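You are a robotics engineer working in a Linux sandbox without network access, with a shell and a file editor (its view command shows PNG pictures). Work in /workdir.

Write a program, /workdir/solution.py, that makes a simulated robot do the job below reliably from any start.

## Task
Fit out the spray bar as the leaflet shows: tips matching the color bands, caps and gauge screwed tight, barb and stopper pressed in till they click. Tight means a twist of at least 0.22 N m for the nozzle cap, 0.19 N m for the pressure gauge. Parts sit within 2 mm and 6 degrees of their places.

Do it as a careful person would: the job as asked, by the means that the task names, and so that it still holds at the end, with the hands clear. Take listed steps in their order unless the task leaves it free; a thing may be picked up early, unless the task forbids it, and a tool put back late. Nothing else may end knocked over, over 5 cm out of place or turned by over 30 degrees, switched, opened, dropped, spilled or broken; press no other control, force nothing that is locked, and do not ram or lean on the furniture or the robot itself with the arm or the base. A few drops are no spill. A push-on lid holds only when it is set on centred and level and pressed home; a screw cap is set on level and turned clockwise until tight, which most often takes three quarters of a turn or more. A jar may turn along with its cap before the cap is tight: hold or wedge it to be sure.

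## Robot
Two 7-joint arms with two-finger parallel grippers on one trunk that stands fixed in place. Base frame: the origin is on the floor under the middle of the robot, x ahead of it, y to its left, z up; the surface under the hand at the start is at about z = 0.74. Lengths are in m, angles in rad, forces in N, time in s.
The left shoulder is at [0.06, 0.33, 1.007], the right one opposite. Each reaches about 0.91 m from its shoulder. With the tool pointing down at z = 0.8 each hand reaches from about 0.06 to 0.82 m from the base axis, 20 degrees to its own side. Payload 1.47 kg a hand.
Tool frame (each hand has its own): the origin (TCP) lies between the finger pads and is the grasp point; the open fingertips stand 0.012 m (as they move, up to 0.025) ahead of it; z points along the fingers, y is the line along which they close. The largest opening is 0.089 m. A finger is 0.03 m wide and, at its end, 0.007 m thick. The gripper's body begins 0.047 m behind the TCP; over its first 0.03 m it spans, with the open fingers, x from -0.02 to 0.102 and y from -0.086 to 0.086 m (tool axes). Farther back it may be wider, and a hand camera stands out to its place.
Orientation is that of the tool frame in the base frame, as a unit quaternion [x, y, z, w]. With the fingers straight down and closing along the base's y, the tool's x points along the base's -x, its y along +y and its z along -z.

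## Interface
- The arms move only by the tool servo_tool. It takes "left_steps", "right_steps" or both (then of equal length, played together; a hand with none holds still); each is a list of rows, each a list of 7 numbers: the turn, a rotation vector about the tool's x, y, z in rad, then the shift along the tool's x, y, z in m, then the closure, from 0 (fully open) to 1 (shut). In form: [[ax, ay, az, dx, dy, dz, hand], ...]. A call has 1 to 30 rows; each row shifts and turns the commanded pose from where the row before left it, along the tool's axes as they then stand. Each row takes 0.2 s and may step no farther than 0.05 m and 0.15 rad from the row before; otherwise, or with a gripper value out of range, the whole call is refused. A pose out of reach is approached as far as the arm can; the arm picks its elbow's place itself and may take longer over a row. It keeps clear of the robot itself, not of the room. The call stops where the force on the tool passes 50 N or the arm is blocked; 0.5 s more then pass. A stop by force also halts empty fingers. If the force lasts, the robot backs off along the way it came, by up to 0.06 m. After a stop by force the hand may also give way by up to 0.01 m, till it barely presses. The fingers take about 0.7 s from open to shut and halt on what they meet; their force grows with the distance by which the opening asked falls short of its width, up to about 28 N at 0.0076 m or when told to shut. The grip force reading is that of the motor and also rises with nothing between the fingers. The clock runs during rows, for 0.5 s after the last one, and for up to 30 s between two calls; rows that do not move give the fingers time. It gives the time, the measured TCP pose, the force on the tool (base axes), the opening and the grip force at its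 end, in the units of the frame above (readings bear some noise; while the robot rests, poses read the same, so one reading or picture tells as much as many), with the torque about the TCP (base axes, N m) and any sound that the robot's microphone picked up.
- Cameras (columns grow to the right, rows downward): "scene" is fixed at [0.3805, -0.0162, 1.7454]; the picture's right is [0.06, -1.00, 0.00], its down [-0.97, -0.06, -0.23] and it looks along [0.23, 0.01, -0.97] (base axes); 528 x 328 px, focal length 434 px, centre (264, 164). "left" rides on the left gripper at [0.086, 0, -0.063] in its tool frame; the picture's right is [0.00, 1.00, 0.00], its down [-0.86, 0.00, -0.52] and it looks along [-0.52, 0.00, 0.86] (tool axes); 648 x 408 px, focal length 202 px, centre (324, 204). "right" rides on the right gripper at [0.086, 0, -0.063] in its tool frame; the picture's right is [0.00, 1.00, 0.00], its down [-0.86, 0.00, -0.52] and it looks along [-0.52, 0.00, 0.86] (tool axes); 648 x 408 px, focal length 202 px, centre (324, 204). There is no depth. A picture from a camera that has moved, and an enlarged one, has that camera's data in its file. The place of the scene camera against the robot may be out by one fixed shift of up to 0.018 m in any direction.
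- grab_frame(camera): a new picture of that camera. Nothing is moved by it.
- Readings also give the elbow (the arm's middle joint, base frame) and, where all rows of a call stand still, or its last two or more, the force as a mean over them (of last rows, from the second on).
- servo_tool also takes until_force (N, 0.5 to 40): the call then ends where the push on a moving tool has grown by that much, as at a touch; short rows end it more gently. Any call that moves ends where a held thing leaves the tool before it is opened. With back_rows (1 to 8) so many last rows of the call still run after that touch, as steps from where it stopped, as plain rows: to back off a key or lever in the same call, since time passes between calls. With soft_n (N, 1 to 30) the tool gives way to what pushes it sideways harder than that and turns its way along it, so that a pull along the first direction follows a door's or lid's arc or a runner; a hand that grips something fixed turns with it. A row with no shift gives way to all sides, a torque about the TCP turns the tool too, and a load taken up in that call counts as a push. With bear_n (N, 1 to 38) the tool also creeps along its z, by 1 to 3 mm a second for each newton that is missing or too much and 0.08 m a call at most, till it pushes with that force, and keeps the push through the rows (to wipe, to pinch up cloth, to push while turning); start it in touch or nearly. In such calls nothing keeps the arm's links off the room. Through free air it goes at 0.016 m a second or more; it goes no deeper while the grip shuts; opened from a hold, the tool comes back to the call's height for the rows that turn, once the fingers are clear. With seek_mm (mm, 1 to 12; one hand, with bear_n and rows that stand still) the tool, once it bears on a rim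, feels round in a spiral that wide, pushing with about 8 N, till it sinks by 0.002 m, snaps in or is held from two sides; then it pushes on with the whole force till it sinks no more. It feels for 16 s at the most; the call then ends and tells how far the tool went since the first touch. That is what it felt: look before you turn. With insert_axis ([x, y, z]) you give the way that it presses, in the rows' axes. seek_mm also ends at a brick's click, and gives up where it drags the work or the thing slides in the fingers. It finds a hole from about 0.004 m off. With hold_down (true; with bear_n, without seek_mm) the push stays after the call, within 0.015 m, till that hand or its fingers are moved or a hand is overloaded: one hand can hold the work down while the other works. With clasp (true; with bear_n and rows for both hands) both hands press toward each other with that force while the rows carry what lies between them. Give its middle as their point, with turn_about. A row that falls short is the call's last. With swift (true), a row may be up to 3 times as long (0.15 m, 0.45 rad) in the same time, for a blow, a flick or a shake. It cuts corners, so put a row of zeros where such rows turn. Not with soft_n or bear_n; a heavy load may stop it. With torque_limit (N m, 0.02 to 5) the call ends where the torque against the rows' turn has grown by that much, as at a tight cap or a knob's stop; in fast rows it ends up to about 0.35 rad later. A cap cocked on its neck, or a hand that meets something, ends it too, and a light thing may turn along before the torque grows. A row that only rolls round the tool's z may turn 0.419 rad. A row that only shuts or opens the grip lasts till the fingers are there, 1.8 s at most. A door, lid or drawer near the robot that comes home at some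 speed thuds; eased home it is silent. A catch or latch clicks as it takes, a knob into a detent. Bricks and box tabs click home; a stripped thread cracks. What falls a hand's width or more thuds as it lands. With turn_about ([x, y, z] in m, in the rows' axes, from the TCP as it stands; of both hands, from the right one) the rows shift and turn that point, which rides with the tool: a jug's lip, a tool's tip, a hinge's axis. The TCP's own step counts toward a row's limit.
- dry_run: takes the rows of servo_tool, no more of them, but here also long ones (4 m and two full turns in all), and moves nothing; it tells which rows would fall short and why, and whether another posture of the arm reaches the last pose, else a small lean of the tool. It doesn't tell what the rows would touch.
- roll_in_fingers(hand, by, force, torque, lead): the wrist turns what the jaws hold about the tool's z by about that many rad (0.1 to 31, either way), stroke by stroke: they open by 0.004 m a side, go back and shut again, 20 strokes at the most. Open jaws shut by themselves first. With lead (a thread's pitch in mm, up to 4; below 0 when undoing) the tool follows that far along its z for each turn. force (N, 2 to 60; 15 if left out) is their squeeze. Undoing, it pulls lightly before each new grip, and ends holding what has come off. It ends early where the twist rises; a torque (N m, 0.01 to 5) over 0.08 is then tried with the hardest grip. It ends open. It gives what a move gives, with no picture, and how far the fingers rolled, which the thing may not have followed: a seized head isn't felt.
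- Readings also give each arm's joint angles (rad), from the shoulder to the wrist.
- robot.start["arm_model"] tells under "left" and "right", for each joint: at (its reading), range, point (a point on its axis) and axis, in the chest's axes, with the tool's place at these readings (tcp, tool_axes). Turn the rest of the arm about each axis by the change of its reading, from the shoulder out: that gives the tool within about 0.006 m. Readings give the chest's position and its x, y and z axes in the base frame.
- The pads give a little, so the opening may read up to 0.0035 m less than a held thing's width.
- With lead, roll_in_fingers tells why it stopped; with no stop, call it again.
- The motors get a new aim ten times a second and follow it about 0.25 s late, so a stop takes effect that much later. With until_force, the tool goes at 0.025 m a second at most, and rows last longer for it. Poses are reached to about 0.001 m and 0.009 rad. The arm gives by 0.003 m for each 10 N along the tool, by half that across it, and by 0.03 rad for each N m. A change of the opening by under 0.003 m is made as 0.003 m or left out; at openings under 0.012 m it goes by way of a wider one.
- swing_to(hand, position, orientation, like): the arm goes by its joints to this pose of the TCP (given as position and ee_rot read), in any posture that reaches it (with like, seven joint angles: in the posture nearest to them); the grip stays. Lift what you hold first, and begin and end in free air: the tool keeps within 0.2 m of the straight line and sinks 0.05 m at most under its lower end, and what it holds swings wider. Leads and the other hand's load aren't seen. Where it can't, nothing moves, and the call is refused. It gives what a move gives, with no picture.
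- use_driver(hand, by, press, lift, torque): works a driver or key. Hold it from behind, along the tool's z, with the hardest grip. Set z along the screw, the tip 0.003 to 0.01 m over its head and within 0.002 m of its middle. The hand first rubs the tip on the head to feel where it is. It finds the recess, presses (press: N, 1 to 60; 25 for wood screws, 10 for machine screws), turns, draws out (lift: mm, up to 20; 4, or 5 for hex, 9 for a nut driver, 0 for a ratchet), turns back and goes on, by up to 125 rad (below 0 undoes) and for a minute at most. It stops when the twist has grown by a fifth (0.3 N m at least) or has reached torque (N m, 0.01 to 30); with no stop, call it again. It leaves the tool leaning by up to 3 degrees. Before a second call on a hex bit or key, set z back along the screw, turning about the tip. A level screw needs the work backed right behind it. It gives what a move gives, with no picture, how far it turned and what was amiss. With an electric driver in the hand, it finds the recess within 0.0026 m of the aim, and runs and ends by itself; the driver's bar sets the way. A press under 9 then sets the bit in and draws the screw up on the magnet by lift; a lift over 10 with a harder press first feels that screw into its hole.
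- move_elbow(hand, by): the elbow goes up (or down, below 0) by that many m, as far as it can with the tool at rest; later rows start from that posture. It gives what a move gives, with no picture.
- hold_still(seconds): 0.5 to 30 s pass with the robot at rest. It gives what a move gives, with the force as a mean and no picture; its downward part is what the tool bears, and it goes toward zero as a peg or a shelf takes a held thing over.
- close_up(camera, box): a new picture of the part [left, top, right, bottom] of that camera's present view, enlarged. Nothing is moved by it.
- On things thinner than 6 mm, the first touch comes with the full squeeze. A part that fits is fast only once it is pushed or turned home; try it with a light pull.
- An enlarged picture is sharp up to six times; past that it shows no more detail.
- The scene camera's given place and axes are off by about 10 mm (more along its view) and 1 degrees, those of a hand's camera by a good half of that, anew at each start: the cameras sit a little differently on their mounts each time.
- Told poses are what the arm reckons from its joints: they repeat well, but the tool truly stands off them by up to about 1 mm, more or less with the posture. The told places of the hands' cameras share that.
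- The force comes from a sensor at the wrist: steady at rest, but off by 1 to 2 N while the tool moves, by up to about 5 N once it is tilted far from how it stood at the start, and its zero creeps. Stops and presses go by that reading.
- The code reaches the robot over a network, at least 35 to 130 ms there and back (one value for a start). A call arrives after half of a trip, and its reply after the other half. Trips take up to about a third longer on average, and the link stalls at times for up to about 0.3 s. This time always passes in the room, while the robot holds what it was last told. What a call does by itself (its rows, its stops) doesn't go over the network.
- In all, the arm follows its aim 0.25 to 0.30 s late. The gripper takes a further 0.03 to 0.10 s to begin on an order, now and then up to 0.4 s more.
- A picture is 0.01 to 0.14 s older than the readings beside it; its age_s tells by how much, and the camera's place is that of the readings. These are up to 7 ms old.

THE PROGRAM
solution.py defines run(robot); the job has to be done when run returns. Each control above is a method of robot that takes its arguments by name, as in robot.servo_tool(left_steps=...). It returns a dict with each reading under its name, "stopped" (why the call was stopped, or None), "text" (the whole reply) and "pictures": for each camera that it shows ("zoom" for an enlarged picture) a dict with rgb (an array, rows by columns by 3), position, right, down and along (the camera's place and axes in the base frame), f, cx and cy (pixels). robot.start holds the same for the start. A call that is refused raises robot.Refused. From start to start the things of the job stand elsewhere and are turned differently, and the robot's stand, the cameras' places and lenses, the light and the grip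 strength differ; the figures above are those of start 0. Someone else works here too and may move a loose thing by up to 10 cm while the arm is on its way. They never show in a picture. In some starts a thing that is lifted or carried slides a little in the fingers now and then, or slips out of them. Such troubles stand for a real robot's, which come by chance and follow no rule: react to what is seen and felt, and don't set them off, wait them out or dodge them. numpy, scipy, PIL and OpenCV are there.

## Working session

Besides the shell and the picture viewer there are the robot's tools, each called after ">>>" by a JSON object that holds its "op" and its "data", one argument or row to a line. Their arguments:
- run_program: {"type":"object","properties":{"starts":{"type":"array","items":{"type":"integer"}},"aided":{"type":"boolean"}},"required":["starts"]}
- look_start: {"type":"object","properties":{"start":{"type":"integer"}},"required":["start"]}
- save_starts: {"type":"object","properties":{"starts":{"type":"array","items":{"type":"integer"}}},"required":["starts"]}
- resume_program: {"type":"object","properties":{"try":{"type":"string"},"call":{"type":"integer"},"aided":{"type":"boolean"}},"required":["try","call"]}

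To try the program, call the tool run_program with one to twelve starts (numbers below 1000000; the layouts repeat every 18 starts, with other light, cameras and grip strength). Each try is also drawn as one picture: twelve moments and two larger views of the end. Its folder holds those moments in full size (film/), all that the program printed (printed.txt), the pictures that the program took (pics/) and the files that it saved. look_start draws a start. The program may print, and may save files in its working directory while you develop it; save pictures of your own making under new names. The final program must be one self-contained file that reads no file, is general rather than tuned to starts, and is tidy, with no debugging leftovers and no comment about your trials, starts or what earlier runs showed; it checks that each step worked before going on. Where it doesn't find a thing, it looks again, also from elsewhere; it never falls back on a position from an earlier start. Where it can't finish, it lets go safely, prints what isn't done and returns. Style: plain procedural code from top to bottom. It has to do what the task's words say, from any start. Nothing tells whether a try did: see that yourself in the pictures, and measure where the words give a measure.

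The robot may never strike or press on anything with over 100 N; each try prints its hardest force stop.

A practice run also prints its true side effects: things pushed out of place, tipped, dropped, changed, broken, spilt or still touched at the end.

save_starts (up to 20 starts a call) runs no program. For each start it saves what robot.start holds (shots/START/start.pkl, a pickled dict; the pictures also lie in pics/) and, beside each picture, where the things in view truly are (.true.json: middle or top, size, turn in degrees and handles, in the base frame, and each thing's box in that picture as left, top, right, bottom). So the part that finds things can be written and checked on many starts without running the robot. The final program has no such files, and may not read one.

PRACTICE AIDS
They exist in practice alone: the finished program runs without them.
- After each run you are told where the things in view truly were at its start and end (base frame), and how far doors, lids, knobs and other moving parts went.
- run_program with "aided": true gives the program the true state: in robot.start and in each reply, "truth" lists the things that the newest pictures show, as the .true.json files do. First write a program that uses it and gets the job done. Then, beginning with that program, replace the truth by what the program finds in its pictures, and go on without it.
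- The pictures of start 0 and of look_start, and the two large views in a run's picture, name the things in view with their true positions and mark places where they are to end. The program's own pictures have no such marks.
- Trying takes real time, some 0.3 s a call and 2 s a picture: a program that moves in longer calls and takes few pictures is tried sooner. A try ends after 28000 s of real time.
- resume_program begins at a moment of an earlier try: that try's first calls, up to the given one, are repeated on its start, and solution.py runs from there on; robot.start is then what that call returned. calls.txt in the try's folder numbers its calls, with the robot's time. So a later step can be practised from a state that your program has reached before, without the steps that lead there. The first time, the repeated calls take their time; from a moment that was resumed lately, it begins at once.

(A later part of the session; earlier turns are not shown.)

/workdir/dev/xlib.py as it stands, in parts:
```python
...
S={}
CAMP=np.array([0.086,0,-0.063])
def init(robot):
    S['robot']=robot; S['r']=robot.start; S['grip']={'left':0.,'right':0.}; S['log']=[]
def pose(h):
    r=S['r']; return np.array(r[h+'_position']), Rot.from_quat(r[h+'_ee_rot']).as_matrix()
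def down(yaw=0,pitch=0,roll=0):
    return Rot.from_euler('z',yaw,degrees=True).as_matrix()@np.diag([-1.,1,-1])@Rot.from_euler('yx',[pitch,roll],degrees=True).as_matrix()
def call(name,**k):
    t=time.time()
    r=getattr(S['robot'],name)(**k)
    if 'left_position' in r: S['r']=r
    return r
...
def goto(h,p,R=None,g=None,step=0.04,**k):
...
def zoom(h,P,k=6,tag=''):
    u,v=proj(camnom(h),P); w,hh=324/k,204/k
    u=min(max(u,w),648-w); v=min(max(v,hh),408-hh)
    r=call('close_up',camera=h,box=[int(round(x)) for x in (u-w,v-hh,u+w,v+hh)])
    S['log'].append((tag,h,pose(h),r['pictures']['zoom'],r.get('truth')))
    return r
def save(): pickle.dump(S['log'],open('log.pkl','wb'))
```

```bash
cd /workdir; d=$(ls -d runs/* | tail -1); ls $d $d/pics | head -40; cat $d/printed.txt | cut -c1-260
```

```text
runs/003_start0:
calls.txt
film
film.png
log.pkl
pics
printed.txt
solution.py

runs/003_start0/pics:
000_left.json
000_left.png
000_right.json
000_right.png
000_scene.json
000_scene.png
003_zoom.json
003_zoom.png
006_zoom.json
006_zoom.png
008_zoom.json
008_zoom.png
010_zoom.json
010_zoom.png
012_zoom.json
012_zoom.png
015_zoom.json
015_zoom.png
017_zoom.json
017_zoom.png
019_zoom.json
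019_zoom.png
021_zoom.json
021_zoom.png
goto right [ 0.35 -0.4   1.05] err [ 0.2 -0.5  0.2] [ 0.23  0.11 -0.11] None t 2.2 F [0.2, 0.4, 0.0] w 0.0888 []
clock: 2.2
left_position: [0.4523, 0.2073, 1.0748]
left_ee_rot: [0.001, 1.0, 0.001, 0.0]
left_wrist_force: [-0.2, 0.0, 0.4]
left_wrist_torque: [0.0, -0.03, 0.0]
left_gripper_width: 0.0888
left_grasp_force: 0.1
left_joint angles: [1.138, -0.316, -0.705, 1.969, -0.208, 1.422, -2.655]
left_elbow: [0.0691, 0.3929, 1.2978]
right_position: [0.3502, -0.4005, 1.0502]
right_ee_rot: [-0.001, 1.0, -0.002, -0.001]
right_wrist_force: [0.2, 0.4, 0.0]
right_wrist_torque: [-0.06, 0.02, 0.0]
right_gripper_width: 0.0888
right_grasp_force: 0.0
right_joint angles: [0.979, -1.009, -0.738, 2.3, -0.613, 1.684, -2.693]
right_elbow: [-0.0371, -0.5381, 1.196]
right joints allow a turn about the tool's z of: [6.283, -1.222]
chest position: [0.0, -0.0001, 1.007]
chest axes: [[1.0, -0.0001, 0.0], [0.0001, 1.0, 0.0], [0.0, 0.0, 1.0]]
dict_keys(['stopped', 'text', 'clock', 'left_position', 'left_ee_rot', 'left_wrist_force', 'left_wrist_torque', 'left_gripper_width', 'left_grasp_force', 'left_joint angles', 'left_elbow', 'right_position', 'right_ee_rot', 'right_wrist_force', 'right_wrist_tor
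goto left [0.415 0.124 0.87 ] err [-0.2 -0.1  0.1] [-0.14 -0.13 -0.08] None t 4.0 F [0.0, -0.5, 0.5] w 0.0888 []
zoom time 0.5421545505523682
goto left [0.53 0.17 0.87] err [ 0.6  0.1 -0.4] [-0.14  0.09 -0.08] None t 5.6 F [0.1, -0.7, 0.5] w 0.0888 []
zoom time 0.7264740467071533
goto left [0.491 0.058 0.87 ] err [-1.3  0.   0.4] [ 0.03 -0.02  0.11] None t 6.9 F [0.0, 0.3, 0.1] w 0.0888 []
zoom time 0.5321519374847412
goto left [ 0.515 -0.066  0.87 ] err [0.5 0.  0.2] [-0.08  0.09  0.14] None t 8.5 F [-0.5, 0.1, 0.5] w 0.0888 []
zoom time 0.5171241760253906
goto left [0.4  0.03 0.87] err [-0.7  0.4 -0.8] [ 0.25 -0.27  0.05] None t 10.0 F [-0.4, 0.1, 0.2] w 0.0888 []
zoom time 0.5303051471710205
4.00 times; it has an f, cx and cy of its own
goto left [0.62 0.22 0.88] err [ 0.6 -0.2 -0.4] [ 0.23  0.3  -0.04] None t 12.4 F [0.0, -0.2, 0.6] w 0.0888 []
goto left [0.62 0.14 0.88] err [-0.8  0.6 -0.4] [-0.02 -0.15 -0.11] None t 13.7 F [-0.5, -0.2, 0.2] w 0.0888 []
goto left [0.62 0.07 0.88] err [1.4 0.5 0.6] [-0.04 -0.28 -0.23] None t 14.9 F [0.0, 0.3, 0.3] w 0.0888 []
goto left [0.62 0.   0.88] err [-0.4 -0.5 -1.5] [0.04 0.3  0.23] None t 16.8 F [0.0, 0.0, 0.1] w 0.0888 []
```

```bash
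cd /workdir; cat > dev/mont.py <<'E'
import sys,cv2,numpy as np,glob
def mont(files,out,cols=3,scale=1.0,label=True):
    ims=[]
    for f in files:
        im=cv2.imread(f) if isinstance(f,str) else f
        im=cv2.resize(im,(int(648*scale),int(408*scale)),interpolation=cv2.INTER_AREA)
        if label and isinstance(f,str): cv2.putText(im,f.split('/')[-1][:-4],(4,14),0,0.45,(0,255,255),1)
        ims.append(im)
    while len(ims)%cols: ims.append(np.zeros_like(ims[0]))
    cv2.imwrite(out,np.vstack([np.hstack(ims[i:i+cols]) for i in range(0,len(ims),cols)]))
if __name__=='__main__':
    mont(sys.argv[3:],'/workdir/v/a.png',int(sys.argv[1]),float(sys.argv[2]))
E
python3 dev/mont.py 3 1 runs/003_start0/pics/*zoom.png
```

```text
(no output)
```

View /workdir/v/a.png

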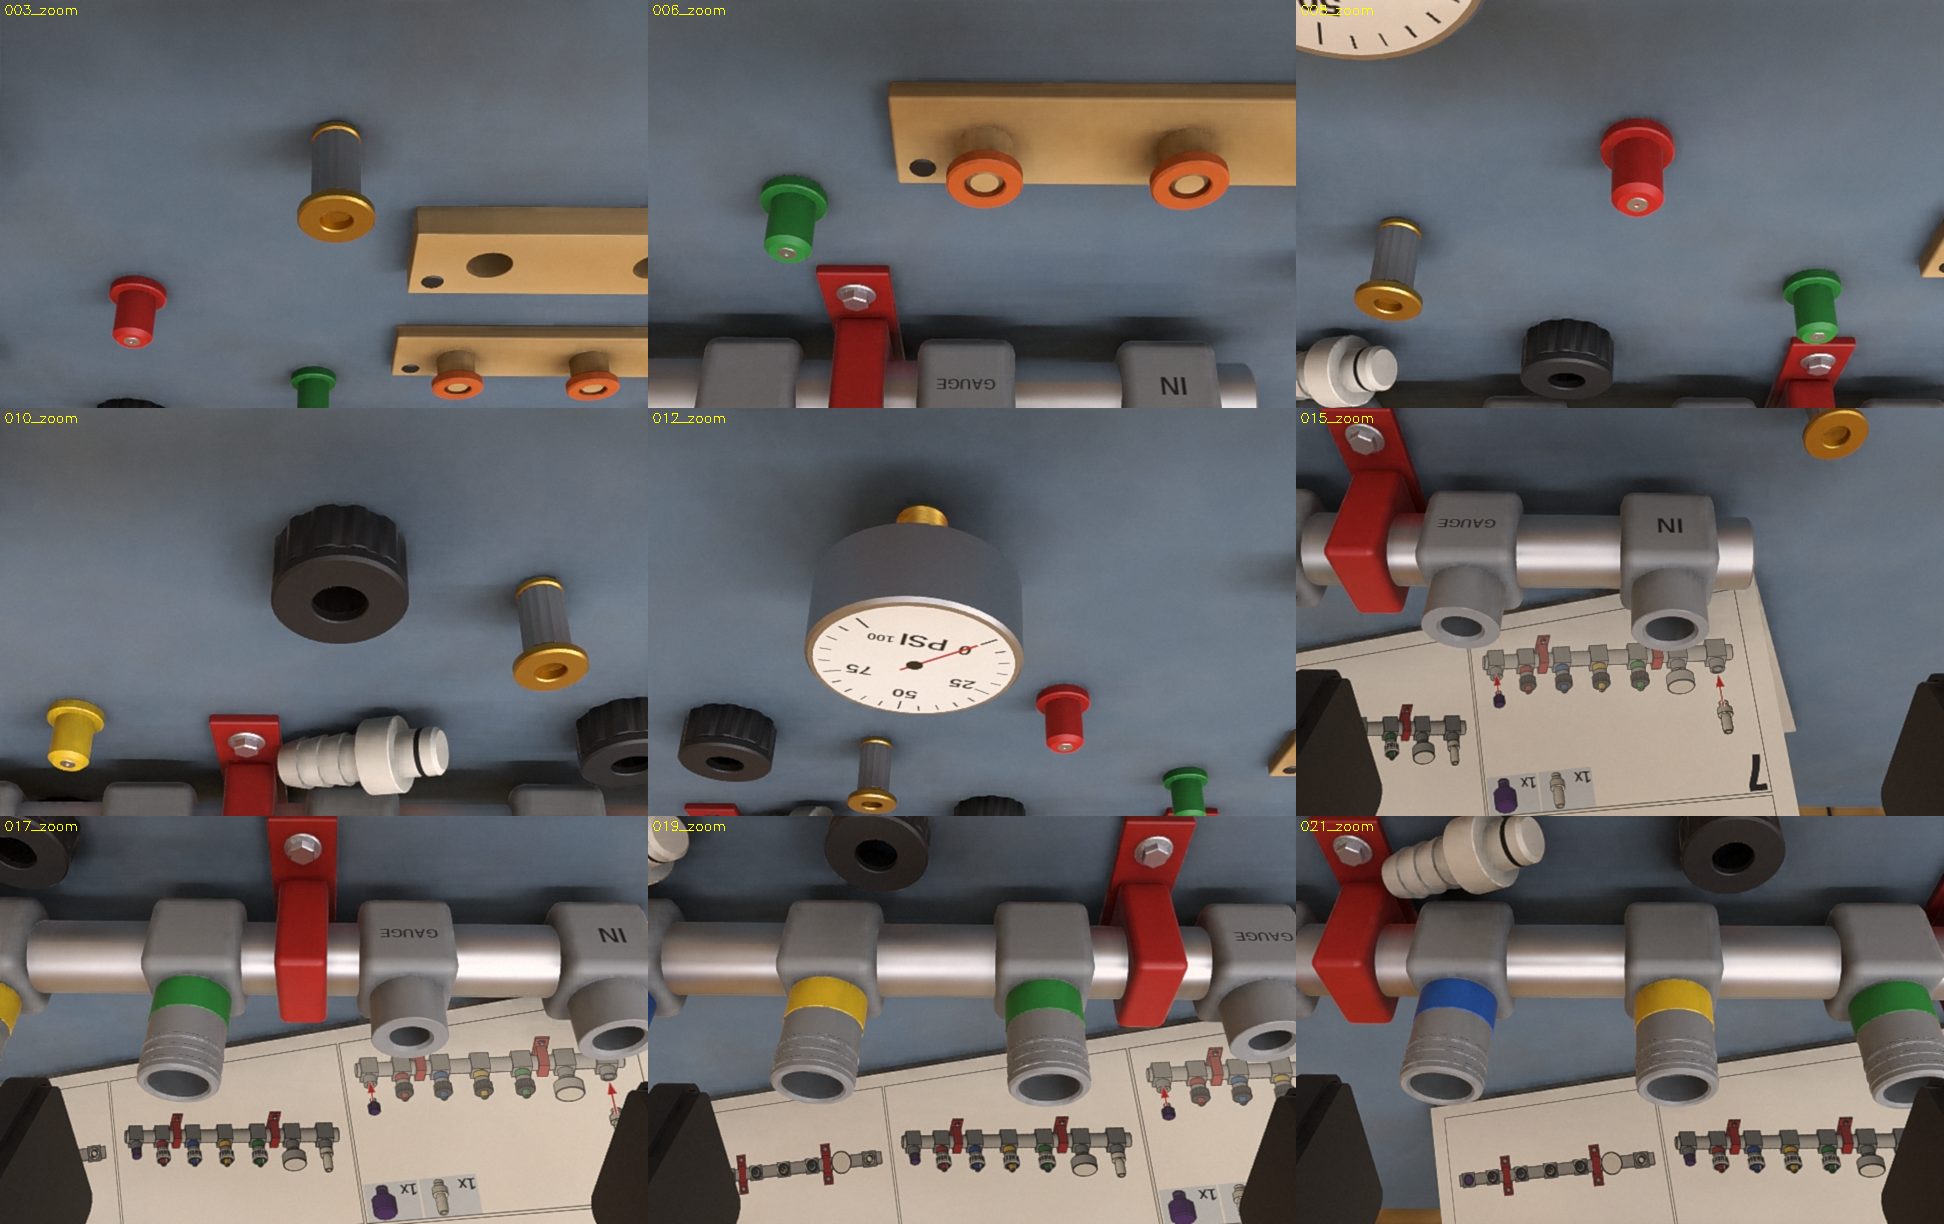

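```bash
cd /workdir; cat > dev/e2.py <<'E'
def look(h,P,yaw,elev,dist,k,tag,pitch=None):
    # camera at distance dist from P, elev degrees off vertical
    P=np.array(P)
    d=Rot.from_euler('z',yaw,degrees=True).apply([np.sin(np.radians(elev)),0,-np.cos(np.radians(elev))])
    R=down(yaw,pitch if pitch is not None else 0)
    p=P-dist*d-R@CAMP
    goto(h,p,R); zoom(h,P,k,tag)
def run(robot):
    init(robot)
    goto('right',[0.35,-0.4,1.05],down())
    goto('left',[0.62,0.05,1.02],down(0,-30))
    r=call('grab_frame',camera='left')
    for v in (170,240,310):
        for u in (225,335,445):
            call('close_up',camera='left',box=[u-72,v-45,u+72,v+45])
    for y in (0.245,0.18,0.12,0.06,0.0,-0.06):
        goto('left',[0.70,y,0.90],down(0,15))
        zoom('left',[0.705,y,0.80],4,'top')
    save()
E
cat dev/xlib.py dev/e2.py > solution.py
```

```text
(no output)
```

>>> {"op": "run_program", "data": {
  "starts": [0]
}}

```text
start 0: the program ran to its end; ended at 14 s after 24 calls; force stops 0; side effects: none; picture: runs/004_start0/film.png
truly, at the start (base frame, m): tip strainer middle [0.646, 0.282, 0.753], turned 162.0 degrees; tip gasket middle [0.59, 0.32, 0.757], turned -90.0 degrees; green spray tip middle [0.619, 0.116, 0.75], turned -31.0 degrees; tip strainer middle [0.475, 0.124, 0.753], turned 178.0 degrees; tip gasket middle [0.59, 0.27, 0.757], turned -90.0 degrees; yellow spray tip middle [0.655, -0.155, 0.75], turned -9.0 degrees; tip strainer middle [0.589, -0.012, 0.753], turned 110.0 degrees; tip gasket middle [0.59, 0.22, 0.757], turned -90.0 degrees; blue spray tip middle [0.609, -0.277, 0.75], turned -86.0 degrees; tip strainer middle [0.393, 0.159, 0.753], turned 21.0 degrees; tip gasket middle [0.59, 0.17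, 0.757], turned -90.0 degrees; red spray tip middle [0.551, 0.058, 0.75], turned 166.0 degrees; nozzle cap middle [0.575, -0.066, 0.749], turned -137.0 degrees; nozzle cap middle [0.66, 0.033, 0.749], turned -124.0 degrees; nozzle cap middle [0.74, -0.181, 0.749], turned -105.0 degrees; nozzle cap middle [0.414, -0.31, 0.749], turned 156.0 degrees
truly, at the end (base frame, m): tip strainer middle [0.646, 0.282, 0.753], turned 162.0 degrees; tip gasket middle [0.59, 0.32, 0.757], turned -90.0 degrees; green spray tip middle [0.619, 0.116, 0.75], turned -31.0 degrees; tip strainer middle [0.475, 0.124, 0.753], turned 178.0 degrees; tip gasket middle [0.59, 0.27, 0.757], turned -90.0 degrees; yellow spray tip middle [0.655, -0.155, 0.75], turned -9.0 degrees; tip strainer middle [0.589, -0.012, 0.753], turned 110.0 degrees; tip gasket middle [0.59, 0.22, 0.757], turned -90.0 degrees; blue spray tip middle [0.609, -0.277, 0.75], turned -86.0 degrees; tip strainer middle [0.393, 0.159, 0.753], turned 21.0 degrees; tip gasket middle [0.59, 0.17, 0.757], turned -90.0 degrees; red spray tip middle [0.551, 0.058, 0.75], turned 166.0 degrees; nozzle cap middle [0.575, -0.066, 0.749], turned -137.0 degrees; nozzle cap middle [0.66, 0.033, 0.749], turned -124.0 degrees; nozzle cap middle [0.74, -0.181, 0.749], turned -105.0 degrees; nozzle cap middle [0.414, -0.31, 0.749], turned 156.0 degrees
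goto right [ 0.35 -0.4   1.05] err [ 0.2 -0.5  0.2] [ 0.23  0.11 -0.11] None t 2.2 F [0.2, 0.4, 0.0] w 0.0888 []
goto left [0.62 0.05 1.02] err [-0.3 -1.2 -0.2] [0.06 0.09 0.22] None t 4.2 F [-0.3, -0.3, 0.2] w 0.0888 []
goto left [0.7   0.245 0.9  ] err [-2.7  2.2 -0.5] [ 0.   -0.41  0.  ] None t 9.3 F [-0.2, 0.1, -0.1] w 0.0888 []
goto left [0.7  0.18 0.9 ] err [-2.4 67.1  0.7] [ 0.01 -0.52 -0.11] None t 10.3 F [-0.2, 0.0, -0.1] w 0.0888 []
goto left [0.7  0.12 0.9 ] err [ -3.9 116.2   0.7] [ 0.01 -0.52 -0.11] None t 11.2 F [-0.5, 0.1, 0.4] w 0.0888 []
goto left [0.7  0.06 0.9 ] err [ -5.1 164.5  -0.3] [ 0.01 -0.64 -0.11] None t 12.2 F [0.3, -0.1, -0.4] w 0.0888 []
goto left [0.7 0.  0.9] err [ -6.7 211.8  -0.6] [ 0.01 -0.64 -0.11] None t 13.3 F [-0.4, 0.5, 0.5] w 0.0888 []
goto left [ 0.7  -0.06  0.9 ] err [ -7.8 263.1  -0.8] [ 0.01 -0.75 -0.11] None t 14.3 F [-0.3, 0.1, 0.4] w 0.0888 []
```

```bash
cd /workdir; d=$(ls -d runs/* | tail -1); ls $d/pics/*.png; python3 - <<E
import sys,glob,cv2
sys.path.insert(0,'dev')
from mont import mont
f=sorted(glob.glob('$d/pics/*zoom.png'))
mont([cv2.imread(x)[::-1,::-1].copy() for x in f[:9][::-1]],'v/a.png',3,0.9)
mont(f[9:],'v/b.png',3,0.9)
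E
```

```text
runs/004_start0/pics/000_left.png
runs/004_start0/pics/000_right.png
runs/004_start0/pics/000_scene.png
runs/004_start0/pics/003_left.png
runs/004_start0/pics/004_zoom.png
runs/004_start0/pics/005_zoom.png
runs/004_start0/pics/006_zoom.png
runs/004_start0/pics/007_zoom.png
runs/004_start0/pics/008_zoom.png
runs/004_start0/pics/010_zoom.png
runs/004_start0/pics/011_zoom.png
runs/004_start0/pics/012_zoom.png
runs/004_start0/pics/013_zoom.png
runs/004_start0/pics/015_zoom.png
runs/004_start0/pics/018_zoom.png
runs/004_start0/pics/020_zoom.png
runs/004_start0/pics/022_zoom.png
runs/004_start0/pics/024_zoom.png
runs/004_start0/pics/026_zoom.png
```

View /workdir/v/a.png

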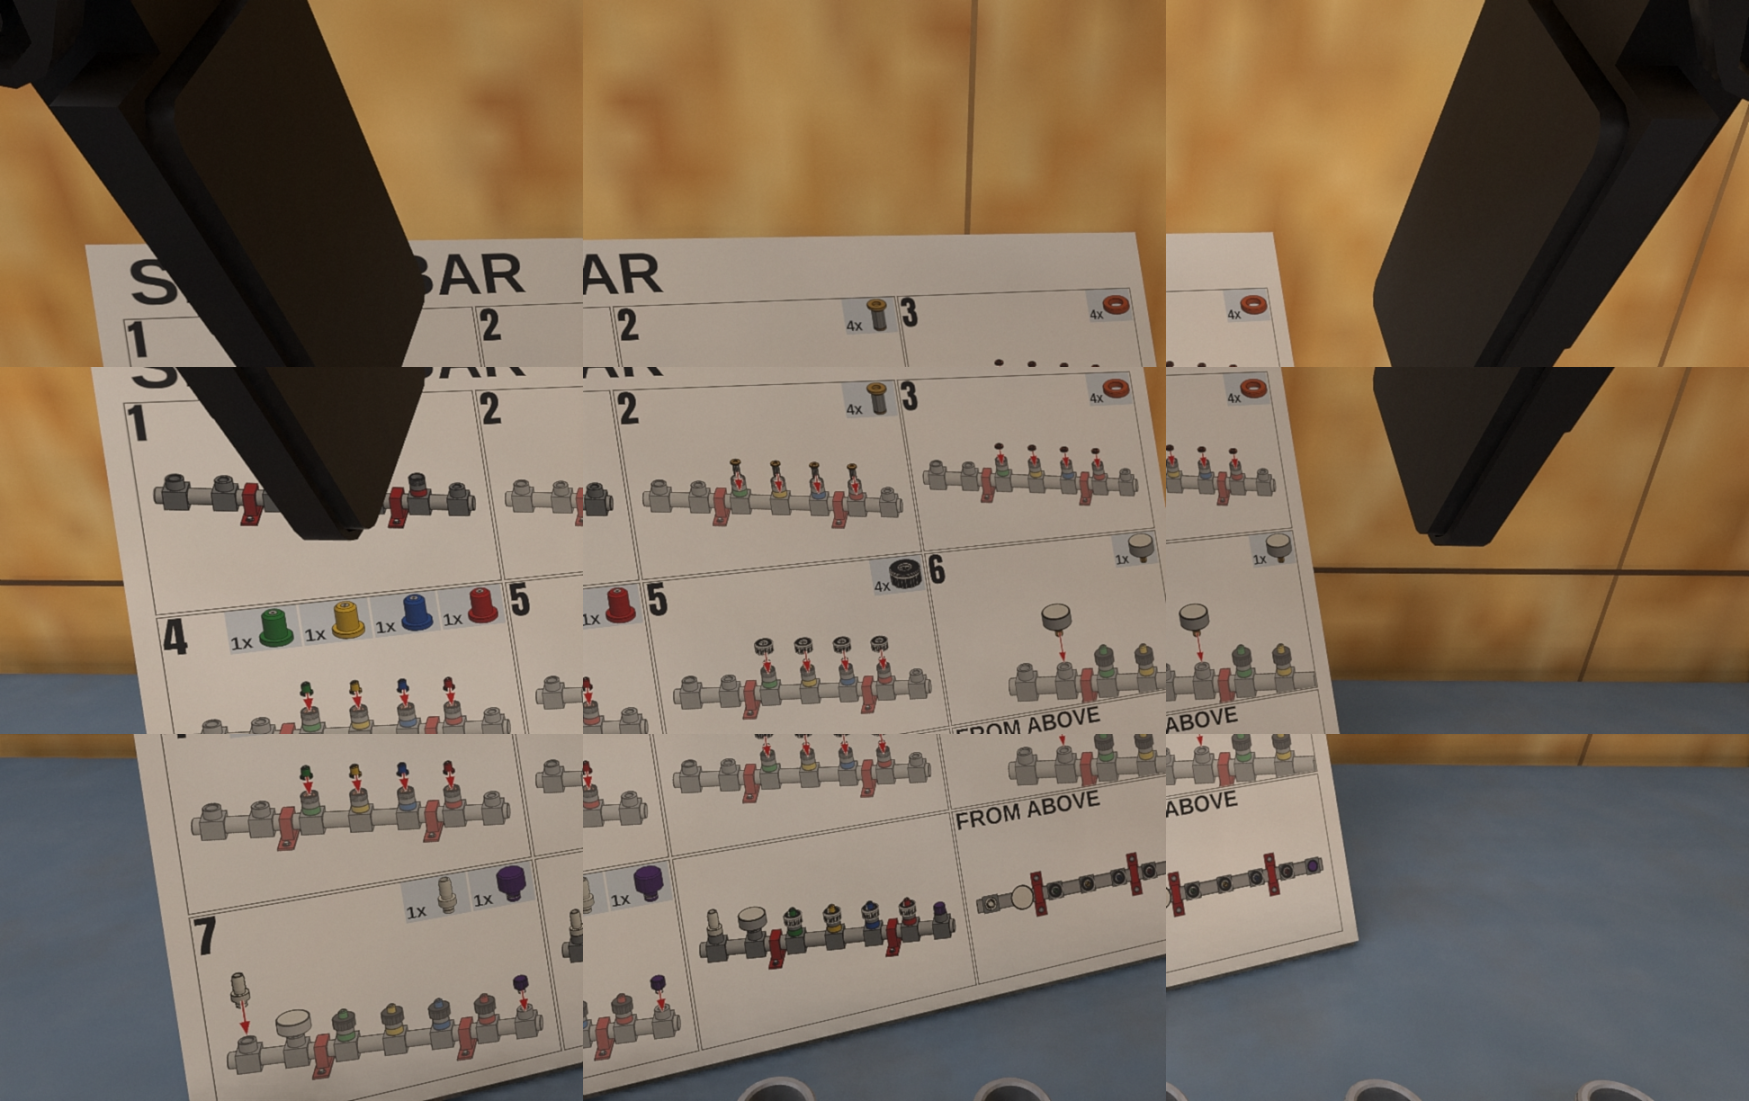

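View /workdir/v/b.png

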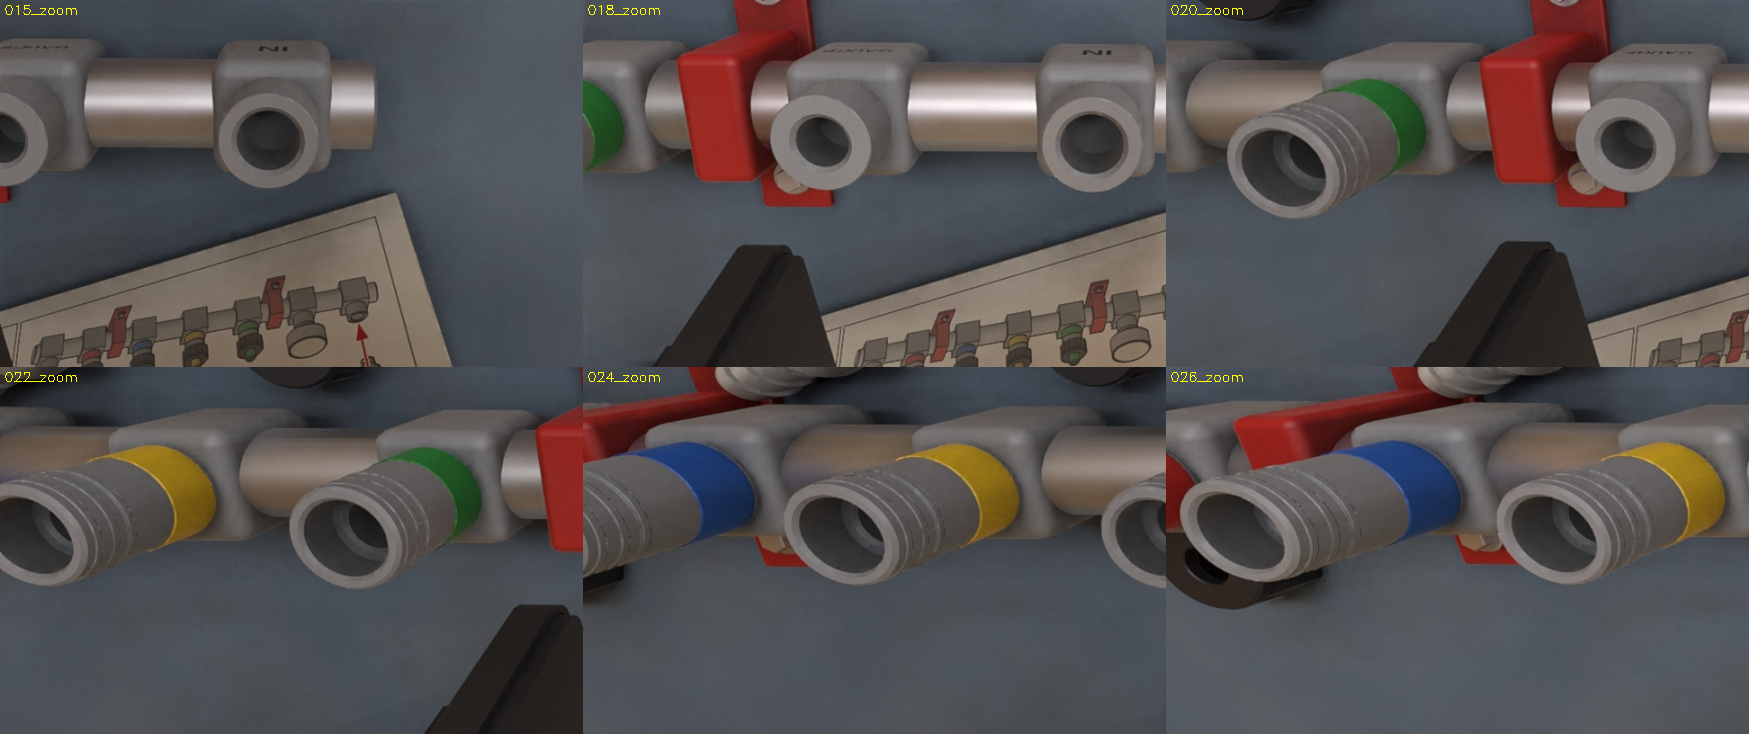

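```bash
cd /workdir; cat > dev/rect.py <<'E'
import numpy as np,cv2,pickle
def rect(p,z,x0=0.3,x1=0.9,y0=-0.5,y1=0.5,res=0.001):
    xs=np.arange(x1,x0,-res); ys=np.arange(y1,y0,-res)
    X,Y=np.meshgrid(xs,ys,indexing='ij')
    d=np.stack([X,Y,np.full_like(X,z)],-1)-p['position']
    zz=d@p['along']
    u=p['cx']+p['f']*(d@p['right'])/zz; v=p['cy']+p['f']*(d@p['down'])/zz
    return cv2.remap(p['rgb'],(u-.5).astype('f4'),(v-.5).astype('f4'),cv2.INTER_CUBIC)
if __name__=='__main__':
    ims=[]
    for i in range(18):
        s=pickle.load(open(f'shots/{i}/start.pkl','rb'))
        im=rect(s['pictures']['scene'],0.80,0.55,0.85,-0.45,0.40,0.0015)[...,::-1].copy()
        for x in (0.6,0.65,0.7,0.75,0.8):
            r=int((0.85-x)/0.0015); cv2.line(im,(0,r),(20,r),(0,255,255),1); cv2.line(im,(545,r),(570,r),(0,255,255),1)
        for y in np.arange(-0.4,0.41,0.1):
            c=int((0.4-y)/0.0015); cv2.line(im,(c,0),(c,20 if abs(y)<.01 else 8),(0,255,255),1)
        for s_ in (1,-1): cv2.circle(im,(int((0.4-0.33*s_)/0.0015),int((0.85-0.06)/0.0015)),int(0.718/0.0015),(0,255,0),1)
        cv2.putText(im,str(i),(25,20),0,0.6,(0,255,255),2)
        ims.append(im)
    cv2.imwrite('v/a.png',np.vstack([np.hstack(ims[k:k+3]) for k in range(0,18,3)]))
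E
python3 dev/rect.py
```

```text
(no output)
```

View /workdir/v/a.png

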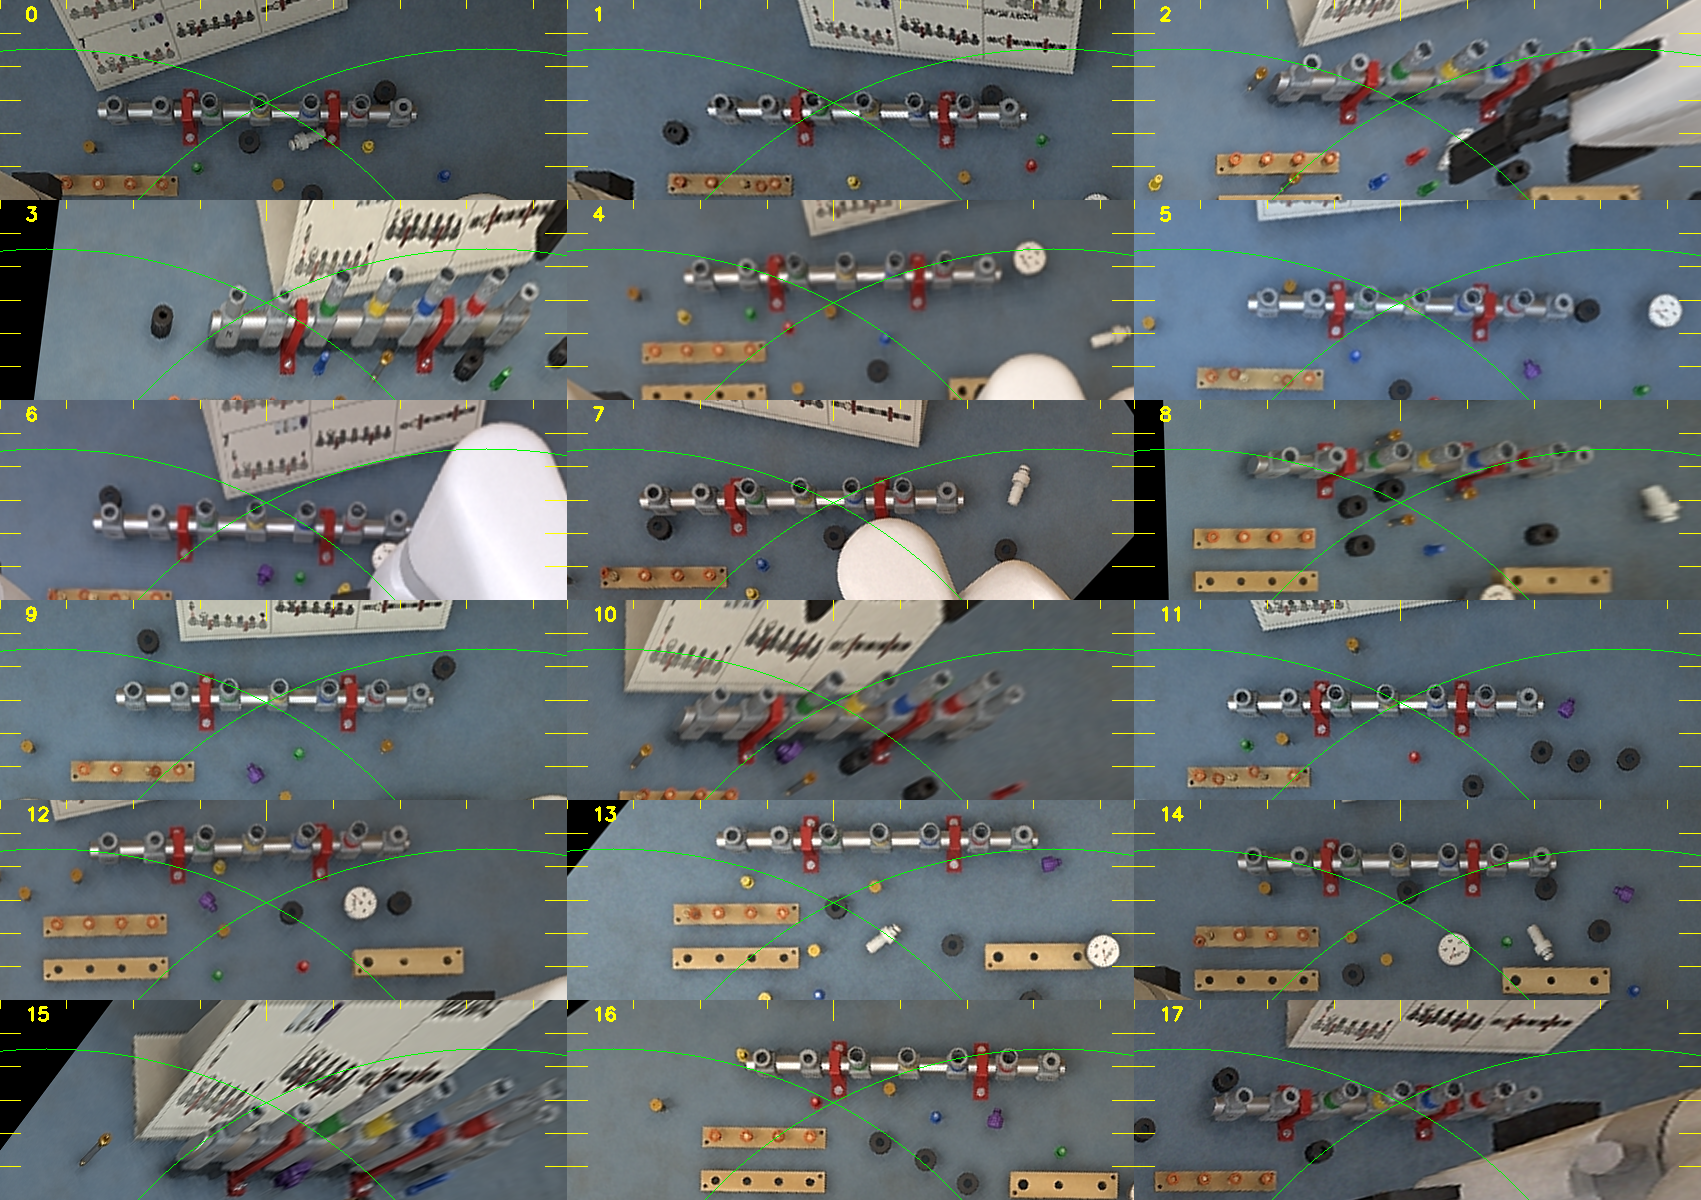

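```bash
cd /workdir; cat > dev/e3.py <<'E'
def snap(h,tag,box=None):
    r=call('close_up',camera=h,box=box) if box else call('grab_frame',camera=h)
    S['log'].append((tag,h,{k:v for k,v in S['r'].items() if k not in('pictures','text')},r['pictures']['zoom' if box else h]))
def grip(h,g):
    S['grip'][h]=g
    r=call('servo_tool',**{h+'_steps':[[0,0,0,0,0,0,g]]*2}); print('grip',g,r[h+'_gripper_width'],r[h+'_grasp_force'],r['clock'])
def run(robot):
    init(robot)
    goto('right',[0.35,-0.4,1.05],down())
    goto('left',[0.30,0.45,0.88],down(0,20))
    for g in (0,0.3,0.5,0.62,0.75,0.85,1.0):
        grip('left',g); snap('left','fing%g'%g,[162,170,486,374])
    grip('left',0)
    # small moves
    goto('left',[0.55,0.25,0.92],down(90,0)); goto('left',[0.65,0.2,0.90],down(170,30))
    print(S['r']['left_joint angles'])
    P=np.array([0.65,0.2,0.90]); R=down(170,30)
    for i in range(3): goto('left',P,R)
    for d in ([3e-4,0,0],[0,3e-4,0],[0,0,-3e-4],[-6e-4,0,0],[0,-6e-4,0],[0,0,-0.003],[0,0,-0.01],[0,0,-0.03]):
        P=P+d; goto('left',P,R); goto('left',P,R)
    for d in ([2e-4,0,0],)*5+([0,0,0],)*2+([-2e-4,0,0],)*5:
        p0,R0=pose('left'); r=call('servo_tool',left_steps=[[0,0,0,*d,0]]); p1,R1=pose('left'); print(d,(R0.T@(p1-p0)*1000).round(2))
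    # look at the left gripper with the right camera
    C=np.array([0.45,0.05,0.98])
    goto('left',C,down(90,0))
    goto('right',[0.45,-0.20,1.02],down(90,-45))
    for yaw in (90,0,45):
      goto('left',C,down(yaw,0))
      for g in (0,0.75):
        grip('left',g); snap('right','side%d_%g'%(yaw,g)); zoom('right',C+[0,0,0.03],2,'z')
    save()
E
cat dev/xlib.py dev/e3.py > solution.py
```

```text
(no output)
```

>>> {"op": "run_program", "data": {
  "starts": [9]
}}

```text
start 9: the program ran to its end; ended at 72 s after 73 calls; force stops 0; side effects: none; picture: runs/005_start9/film.png
truly, at the start (base frame, m): tip strainer middle [0.546, -0.047, 0.753], turned 143.0 degrees; tip gasket middle [0.59, 0.27, 0.757], turned -90.0 degrees; green spray tip middle [0.619, -0.069, 0.75], turned 53.0 degrees; tip strainer middle [0.48, 0.1, 0.753], turned -104.0 degrees; tip gasket middle [0.59, 0.22, 0.757], turned -90.0 degrees; yellow spray tip middle [0.536, 0.361, 0.75], turned -79.0 degrees; tip strainer middle [0.627, -0.206, 0.753], turned 100.0 degrees; tip gasket middle [0.588, 0.157, 0.753], turned -78.0 degrees; blue spray tip middle [0.4, -0.357, 0.75], turned -108.0 degrees; tip strainer middle [0.624, 0.356, 0.753], turned -111.0 degrees; tip gasket middle [0.59, 0.12, 0.757], turned -90.0 degrees; red spray tip middle [0.431, -0.307, 0.75], turned 128.0 degrees; nozzle cap middle [0.793, 0.169, 0.749], turned -136.0 degrees; nozzle cap middle [0.418, 0.033, 0.749], turned -7.0 degrees; nozzle cap middle [0.754, -0.299, 0.749], turned -146.0 degrees; nozzle cap middle [0.431, -0.044, 0.749], turned 32.0 degrees
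truly, at the end (base frame, m): tip strainer middle [0.546, -0.047, 0.753], turned 143.0 degrees; tip gasket middle [0.59, 0.27, 0.757], turned -90.0 degrees; green spray tip middle [0.619, -0.069, 0.75], turned 53.0 degrees; tip strainer middle [0.48, 0.1, 0.753], turned -104.0 degrees; tip gasket middle [0.59, 0.22, 0.757], turned -90.0 degrees; yellow spray tip middle [0.536, 0.361, 0.75], turned -79.0 degrees; tip strainer middle [0.627, -0.206, 0.753], turned 100.0 degrees; tip gasket middle [0.588, 0.157, 0.753], turned -78.0 degrees; blue spray tip middle [0.4, -0.357, 0.75], turned -108.0 degrees; tip strainer middle [0.624, 0.356, 0.753], turned -111.0 degrees; tip gasket middle [0.59, 0.12, 0.757], turned -90.0 degrees; red spray tip middle [0.431, -0.307, 0.75], turned 128.0 degrees; nozzle cap middle [0.793, 0.169, 0.749], turned -136.0 degrees; nozzle cap middle [0.418, 0.033, 0.749], turned -7.0 degrees; nozzle cap middle [0.754, -0.299, 0.749], turned -146.0 degrees; nozzle cap middle [0.431, -0.044, 0.749], turned 32.0 degrees
0.2] w 0.0887 []
goto left [0.6503 0.2003 0.8997] err [-0.3  0.3  0.4] [-0.2  -0.21  0.04] None t 28.9 F [-0.2, 0.0, 0.0] w 0.0887 []
goto left [0.6503 0.2003 0.8997] err [ 0.   0.9 -0.2] [ 0.36  0.12 -0.16] None t 29.9 F [-0.3, 0.0, 0.1] w 0.0887 []
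goto left [0.6497 0.2003 0.8997] err [ 0.4 -0.8 -0.3] [-0.23 -0.22  0.15] None t 30.8 F [-0.4, -0.1, 0.0] w 0.0887 []
goto left [0.6497 0.2003 0.8997] err [-0.5  0.2  0.8] [ 0.36  0.12 -0.16] None t 31.7 F [-0.5, 0.1, 0.0] w 0.0887 []
goto left [0.6497 0.1997 0.8997] err [ 0.5 -0.3 -0.3] [-0.23 -0.22  0.15] None t 32.5 F [-0.3, 0.2, 0.5] w 0.0887 []
goto left [0.6497 0.1997 0.8997] err [ 0.5 -0.  -0.3] [-0.23 -0.22  0.15] None t 33.4 F [-0.5, 0.0, 0.3] w 0.0887 []
goto left [0.6497 0.1997 0.8967] err [-1.1 -0.2 -0.5] [ 0.19  0.5  -0.31] None t 34.3 F [0.0, 0.1, 0.1] w 0.0887 []
goto left [0.6497 0.1997 0.8967] err [0.2 0.4 1.1] [0.1  0.11 0.36] None t 35.2 F [-0.3, 0.5, 0.1] w 0.0887 []
goto left [0.6497 0.1997 0.8867] err [-0.1  0.6 -0.8] [ 0.03 -0.21 -0.38] None t 36.0 F [0.0, -0.4, 0.4] w 0.0887 []
goto left [0.6497 0.1997 0.8867] err [ 0.8 -0.5  0.1] [-0.2  -0.21  0.04] None t 36.9 F [-0.3, 0.3, 0.2] w 0.0887 []
goto left [0.6497 0.1997 0.8567] err [-0.5  0.5 -0.1] [0.13 0.12 0.25] None t 37.9 F [-0.4, -0.3, 0.0] w 0.0887 []
goto left [0.6497 0.1997 0.8567] err [ 0.5 -0.2  0.3] [ 0.06 -0.21 -0.49] None t 38.8 F [-0.4, -0.2, 0.0] w 0.0887 []
[0.0002, 0, 0] [-0.15 -0.08  0.03]
[0.0002, 0, 0] [0. 0. 0.]
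[0.0002, 0, 0] [ 1.1   0.89 -0.4 ]
[0.0002, 0, 0] [ 0.07 -0.12  0.04]
[0.0002, 0, 0] [0.01 0.1  0.01]
[0, 0, 0] [-0.09  0.02 -0.05]
[0, 0, 0] [0. 0. 0.]
[-0.0002, 0, 0] [0. 0. 0.]
[-0.0002, 0, 0] [ 0.09 -0.02  0.05]
[-0.0002, 0, 0] [-0.09  0.02 -0.05]
[-0.0002, 0, 0] [ 0.09 -0.02  0.05]
[-0.0002, 0, 0] [-1.18 -1.09  0.47]
goto left [0.45 0.05 0.98] err [-1.7  0.8 -0.6] [0.57 0.08 0.32] None t 52.0 F [0.2, 0.0, 0.0] w 0.0887 []
goto right [ 0.45 -0.2   1.02] err [-30.4 -59.3  10. ] [10.71 10.79 26.08] None t 55.5 F [-1.0, 0.9, 0.2] w 0.0887 []
goto left [0.45 0.05 0.98] err [ 0.3 -0.7  0.3] [-0.41 -0.08 -0.16] None t 56.4 F [-0.4, 0.2, 0.1] w 0.0887 []
grip 0 0.0887 0.0 57.5
grip 0.75 0.022 0.0 59.4
goto left [0.45 0.05 0.98] err [0.  0.8 0.4] [ 0.11 -0.11  0.11] None t 62.6 F [-0.3, -0.1, -0.2] w 0.022 []
grip 0 0.0883 0.0 64.3
grip 0.75 0.0223 0.0 66.2
goto left [0.45 0.05 0.98] err [ 0.   0.3 -1.1] [ 0.04 -0.11 -0.03] None t 68.3 F [-0.2, 0.0, 0.1] w 0.0223 []
grip 0 0.0887 0.1 69.8
grip 0.75 0.022 0.1 71.7
```

```bash
cd /workdir; d=$(ls -d runs/* | tail -1); head -24 $d/printed.txt | cut -c1-150; python3 - <<E
import sys,glob,cv2,pickle
sys.path.insert(0,'dev')
from mont import mont
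L=pickle.load(open('$d/log.pkl','rb'))
ims=[l[3]['rgb'][...,::-1].copy() for l in L]
mont([ims[i] for i in (0,2,4,6)]+[ims[i] for i in (7,9,11,13,15,17)],'v/a.png',4,0.7)
E
```

```text
goto right [ 0.35 -0.4   1.05] err [-0.3  0.  -0.2] [-0.11 -0.11  0.  ] None t 1.9 F [-0.2, -0.2, -0.1] w 0.0887 []
goto left [0.3  0.45 0.88] err [-1.1  0.6 -0.5] [0.11 0.04 0.02] None t 4.3 F [-0.6, 0.1, -0.2] w 0.0887 []
grip 0 0.0887 0.2 5.3
grip 0.3 0.062 0.1 6.9
grip 0.5 0.044 0.0 8.3
grip 0.62 0.0341 0.1 9.9
grip 0.75 0.022 0.2 11.3
grip 0.85 0.0127 0.0 12.6
grip 1.0 0.0 22.2 14.0
grip 0 0.0887 0.1 15.8
goto left [0.55 0.25 0.92] err [ 0.4 -0.3  0.6] [-0.08 -0.24  0.16] None t 19.0 F [-0.1, 0.0, 0.0] w 0.0887 []
goto left [0.65 0.2  0.9 ] err [0.5 0.4 0.1] [-0.25  0.18 -0.56] None t 21.9 F [-0.1, -0.3, -0.1] w 0.0887 []
[1.079, 0.414, -0.857, 2.087, 0.778, 0.325, -0.508]
goto left [0.65 0.2  0.9 ] err [-0.5  0.5  0. ] [0.13 0.12 0.25] None t 22.8 F [-0.2, 0.0, 0.3] w 0.0887 []
goto left [0.65 0.2  0.9 ] err [ 0.4 -0.8  0.5] [0.13 0.12 0.25] None t 23.6 F [-0.1, 0.2, 0.2] w 0.0887 []
goto left [0.65 0.2  0.9 ] err [-0.3  0.5  0.3] [ 0.03 -0.21 -0.38] None t 24.5 F [-0.2, 0.2, 0.2] w 0.0887 []
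goto left [0.6503 0.2    0.9   ] err [ 0.2 -0.4 -0.8] [-0.2  -0.21  0.04] None t 25.4 F [0.1, 0.3, 0.4] w 0.0887 []
goto left [0.6503 0.2    0.9   ] err [0.1 0.1 0. ] [0.1  0.11 0.36] None t 26.2 F [-0.3, 0.0, 0.0] w 0.0887 []
goto left [0.6503 0.2003 0.9   ] err [-0.3  0.3  0.3] [ 0.03 -0.21 -0.38] None t 27.1 F [-0.4, -0.3, 0.4] w 0.0887 []
goto left [0.6503 0.2003 0.9   ] err [ 0.2 -0.5 -0.1] [-0.07  0.5   0.21] None t 28.1 F [-0.5, 0.1, 0.2] w 0.0887 []
goto left [0.6503 0.2003 0.8997] err [-0.3  0.3  0.4] [-0.2  -0.21  0.04] None t 28.9 F [-0.2, 0.0, 0.0] w 0.0887 []
goto left [0.6503 0.2003 0.8997] err [ 0.   0.9 -0.2] [ 0.36  0.12 -0.16] None t 29.9 F [-0.3, 0.0, 0.1] w 0.0887 []
goto left [0.6497 0.2003 0.8997] err [ 0.4 -0.8 -0.3] [-0.23 -0.22  0.15] None t 30.8 F [-0.4, -0.1, 0.0] w 0.0887 []
goto left [0.6497 0.2003 0.8997] err [-0.5  0.2  0.8] [ 0.36  0.12 -0.16] None t 31.7 F [-0.5, 0.1, 0.0] w 0.0887 []
```

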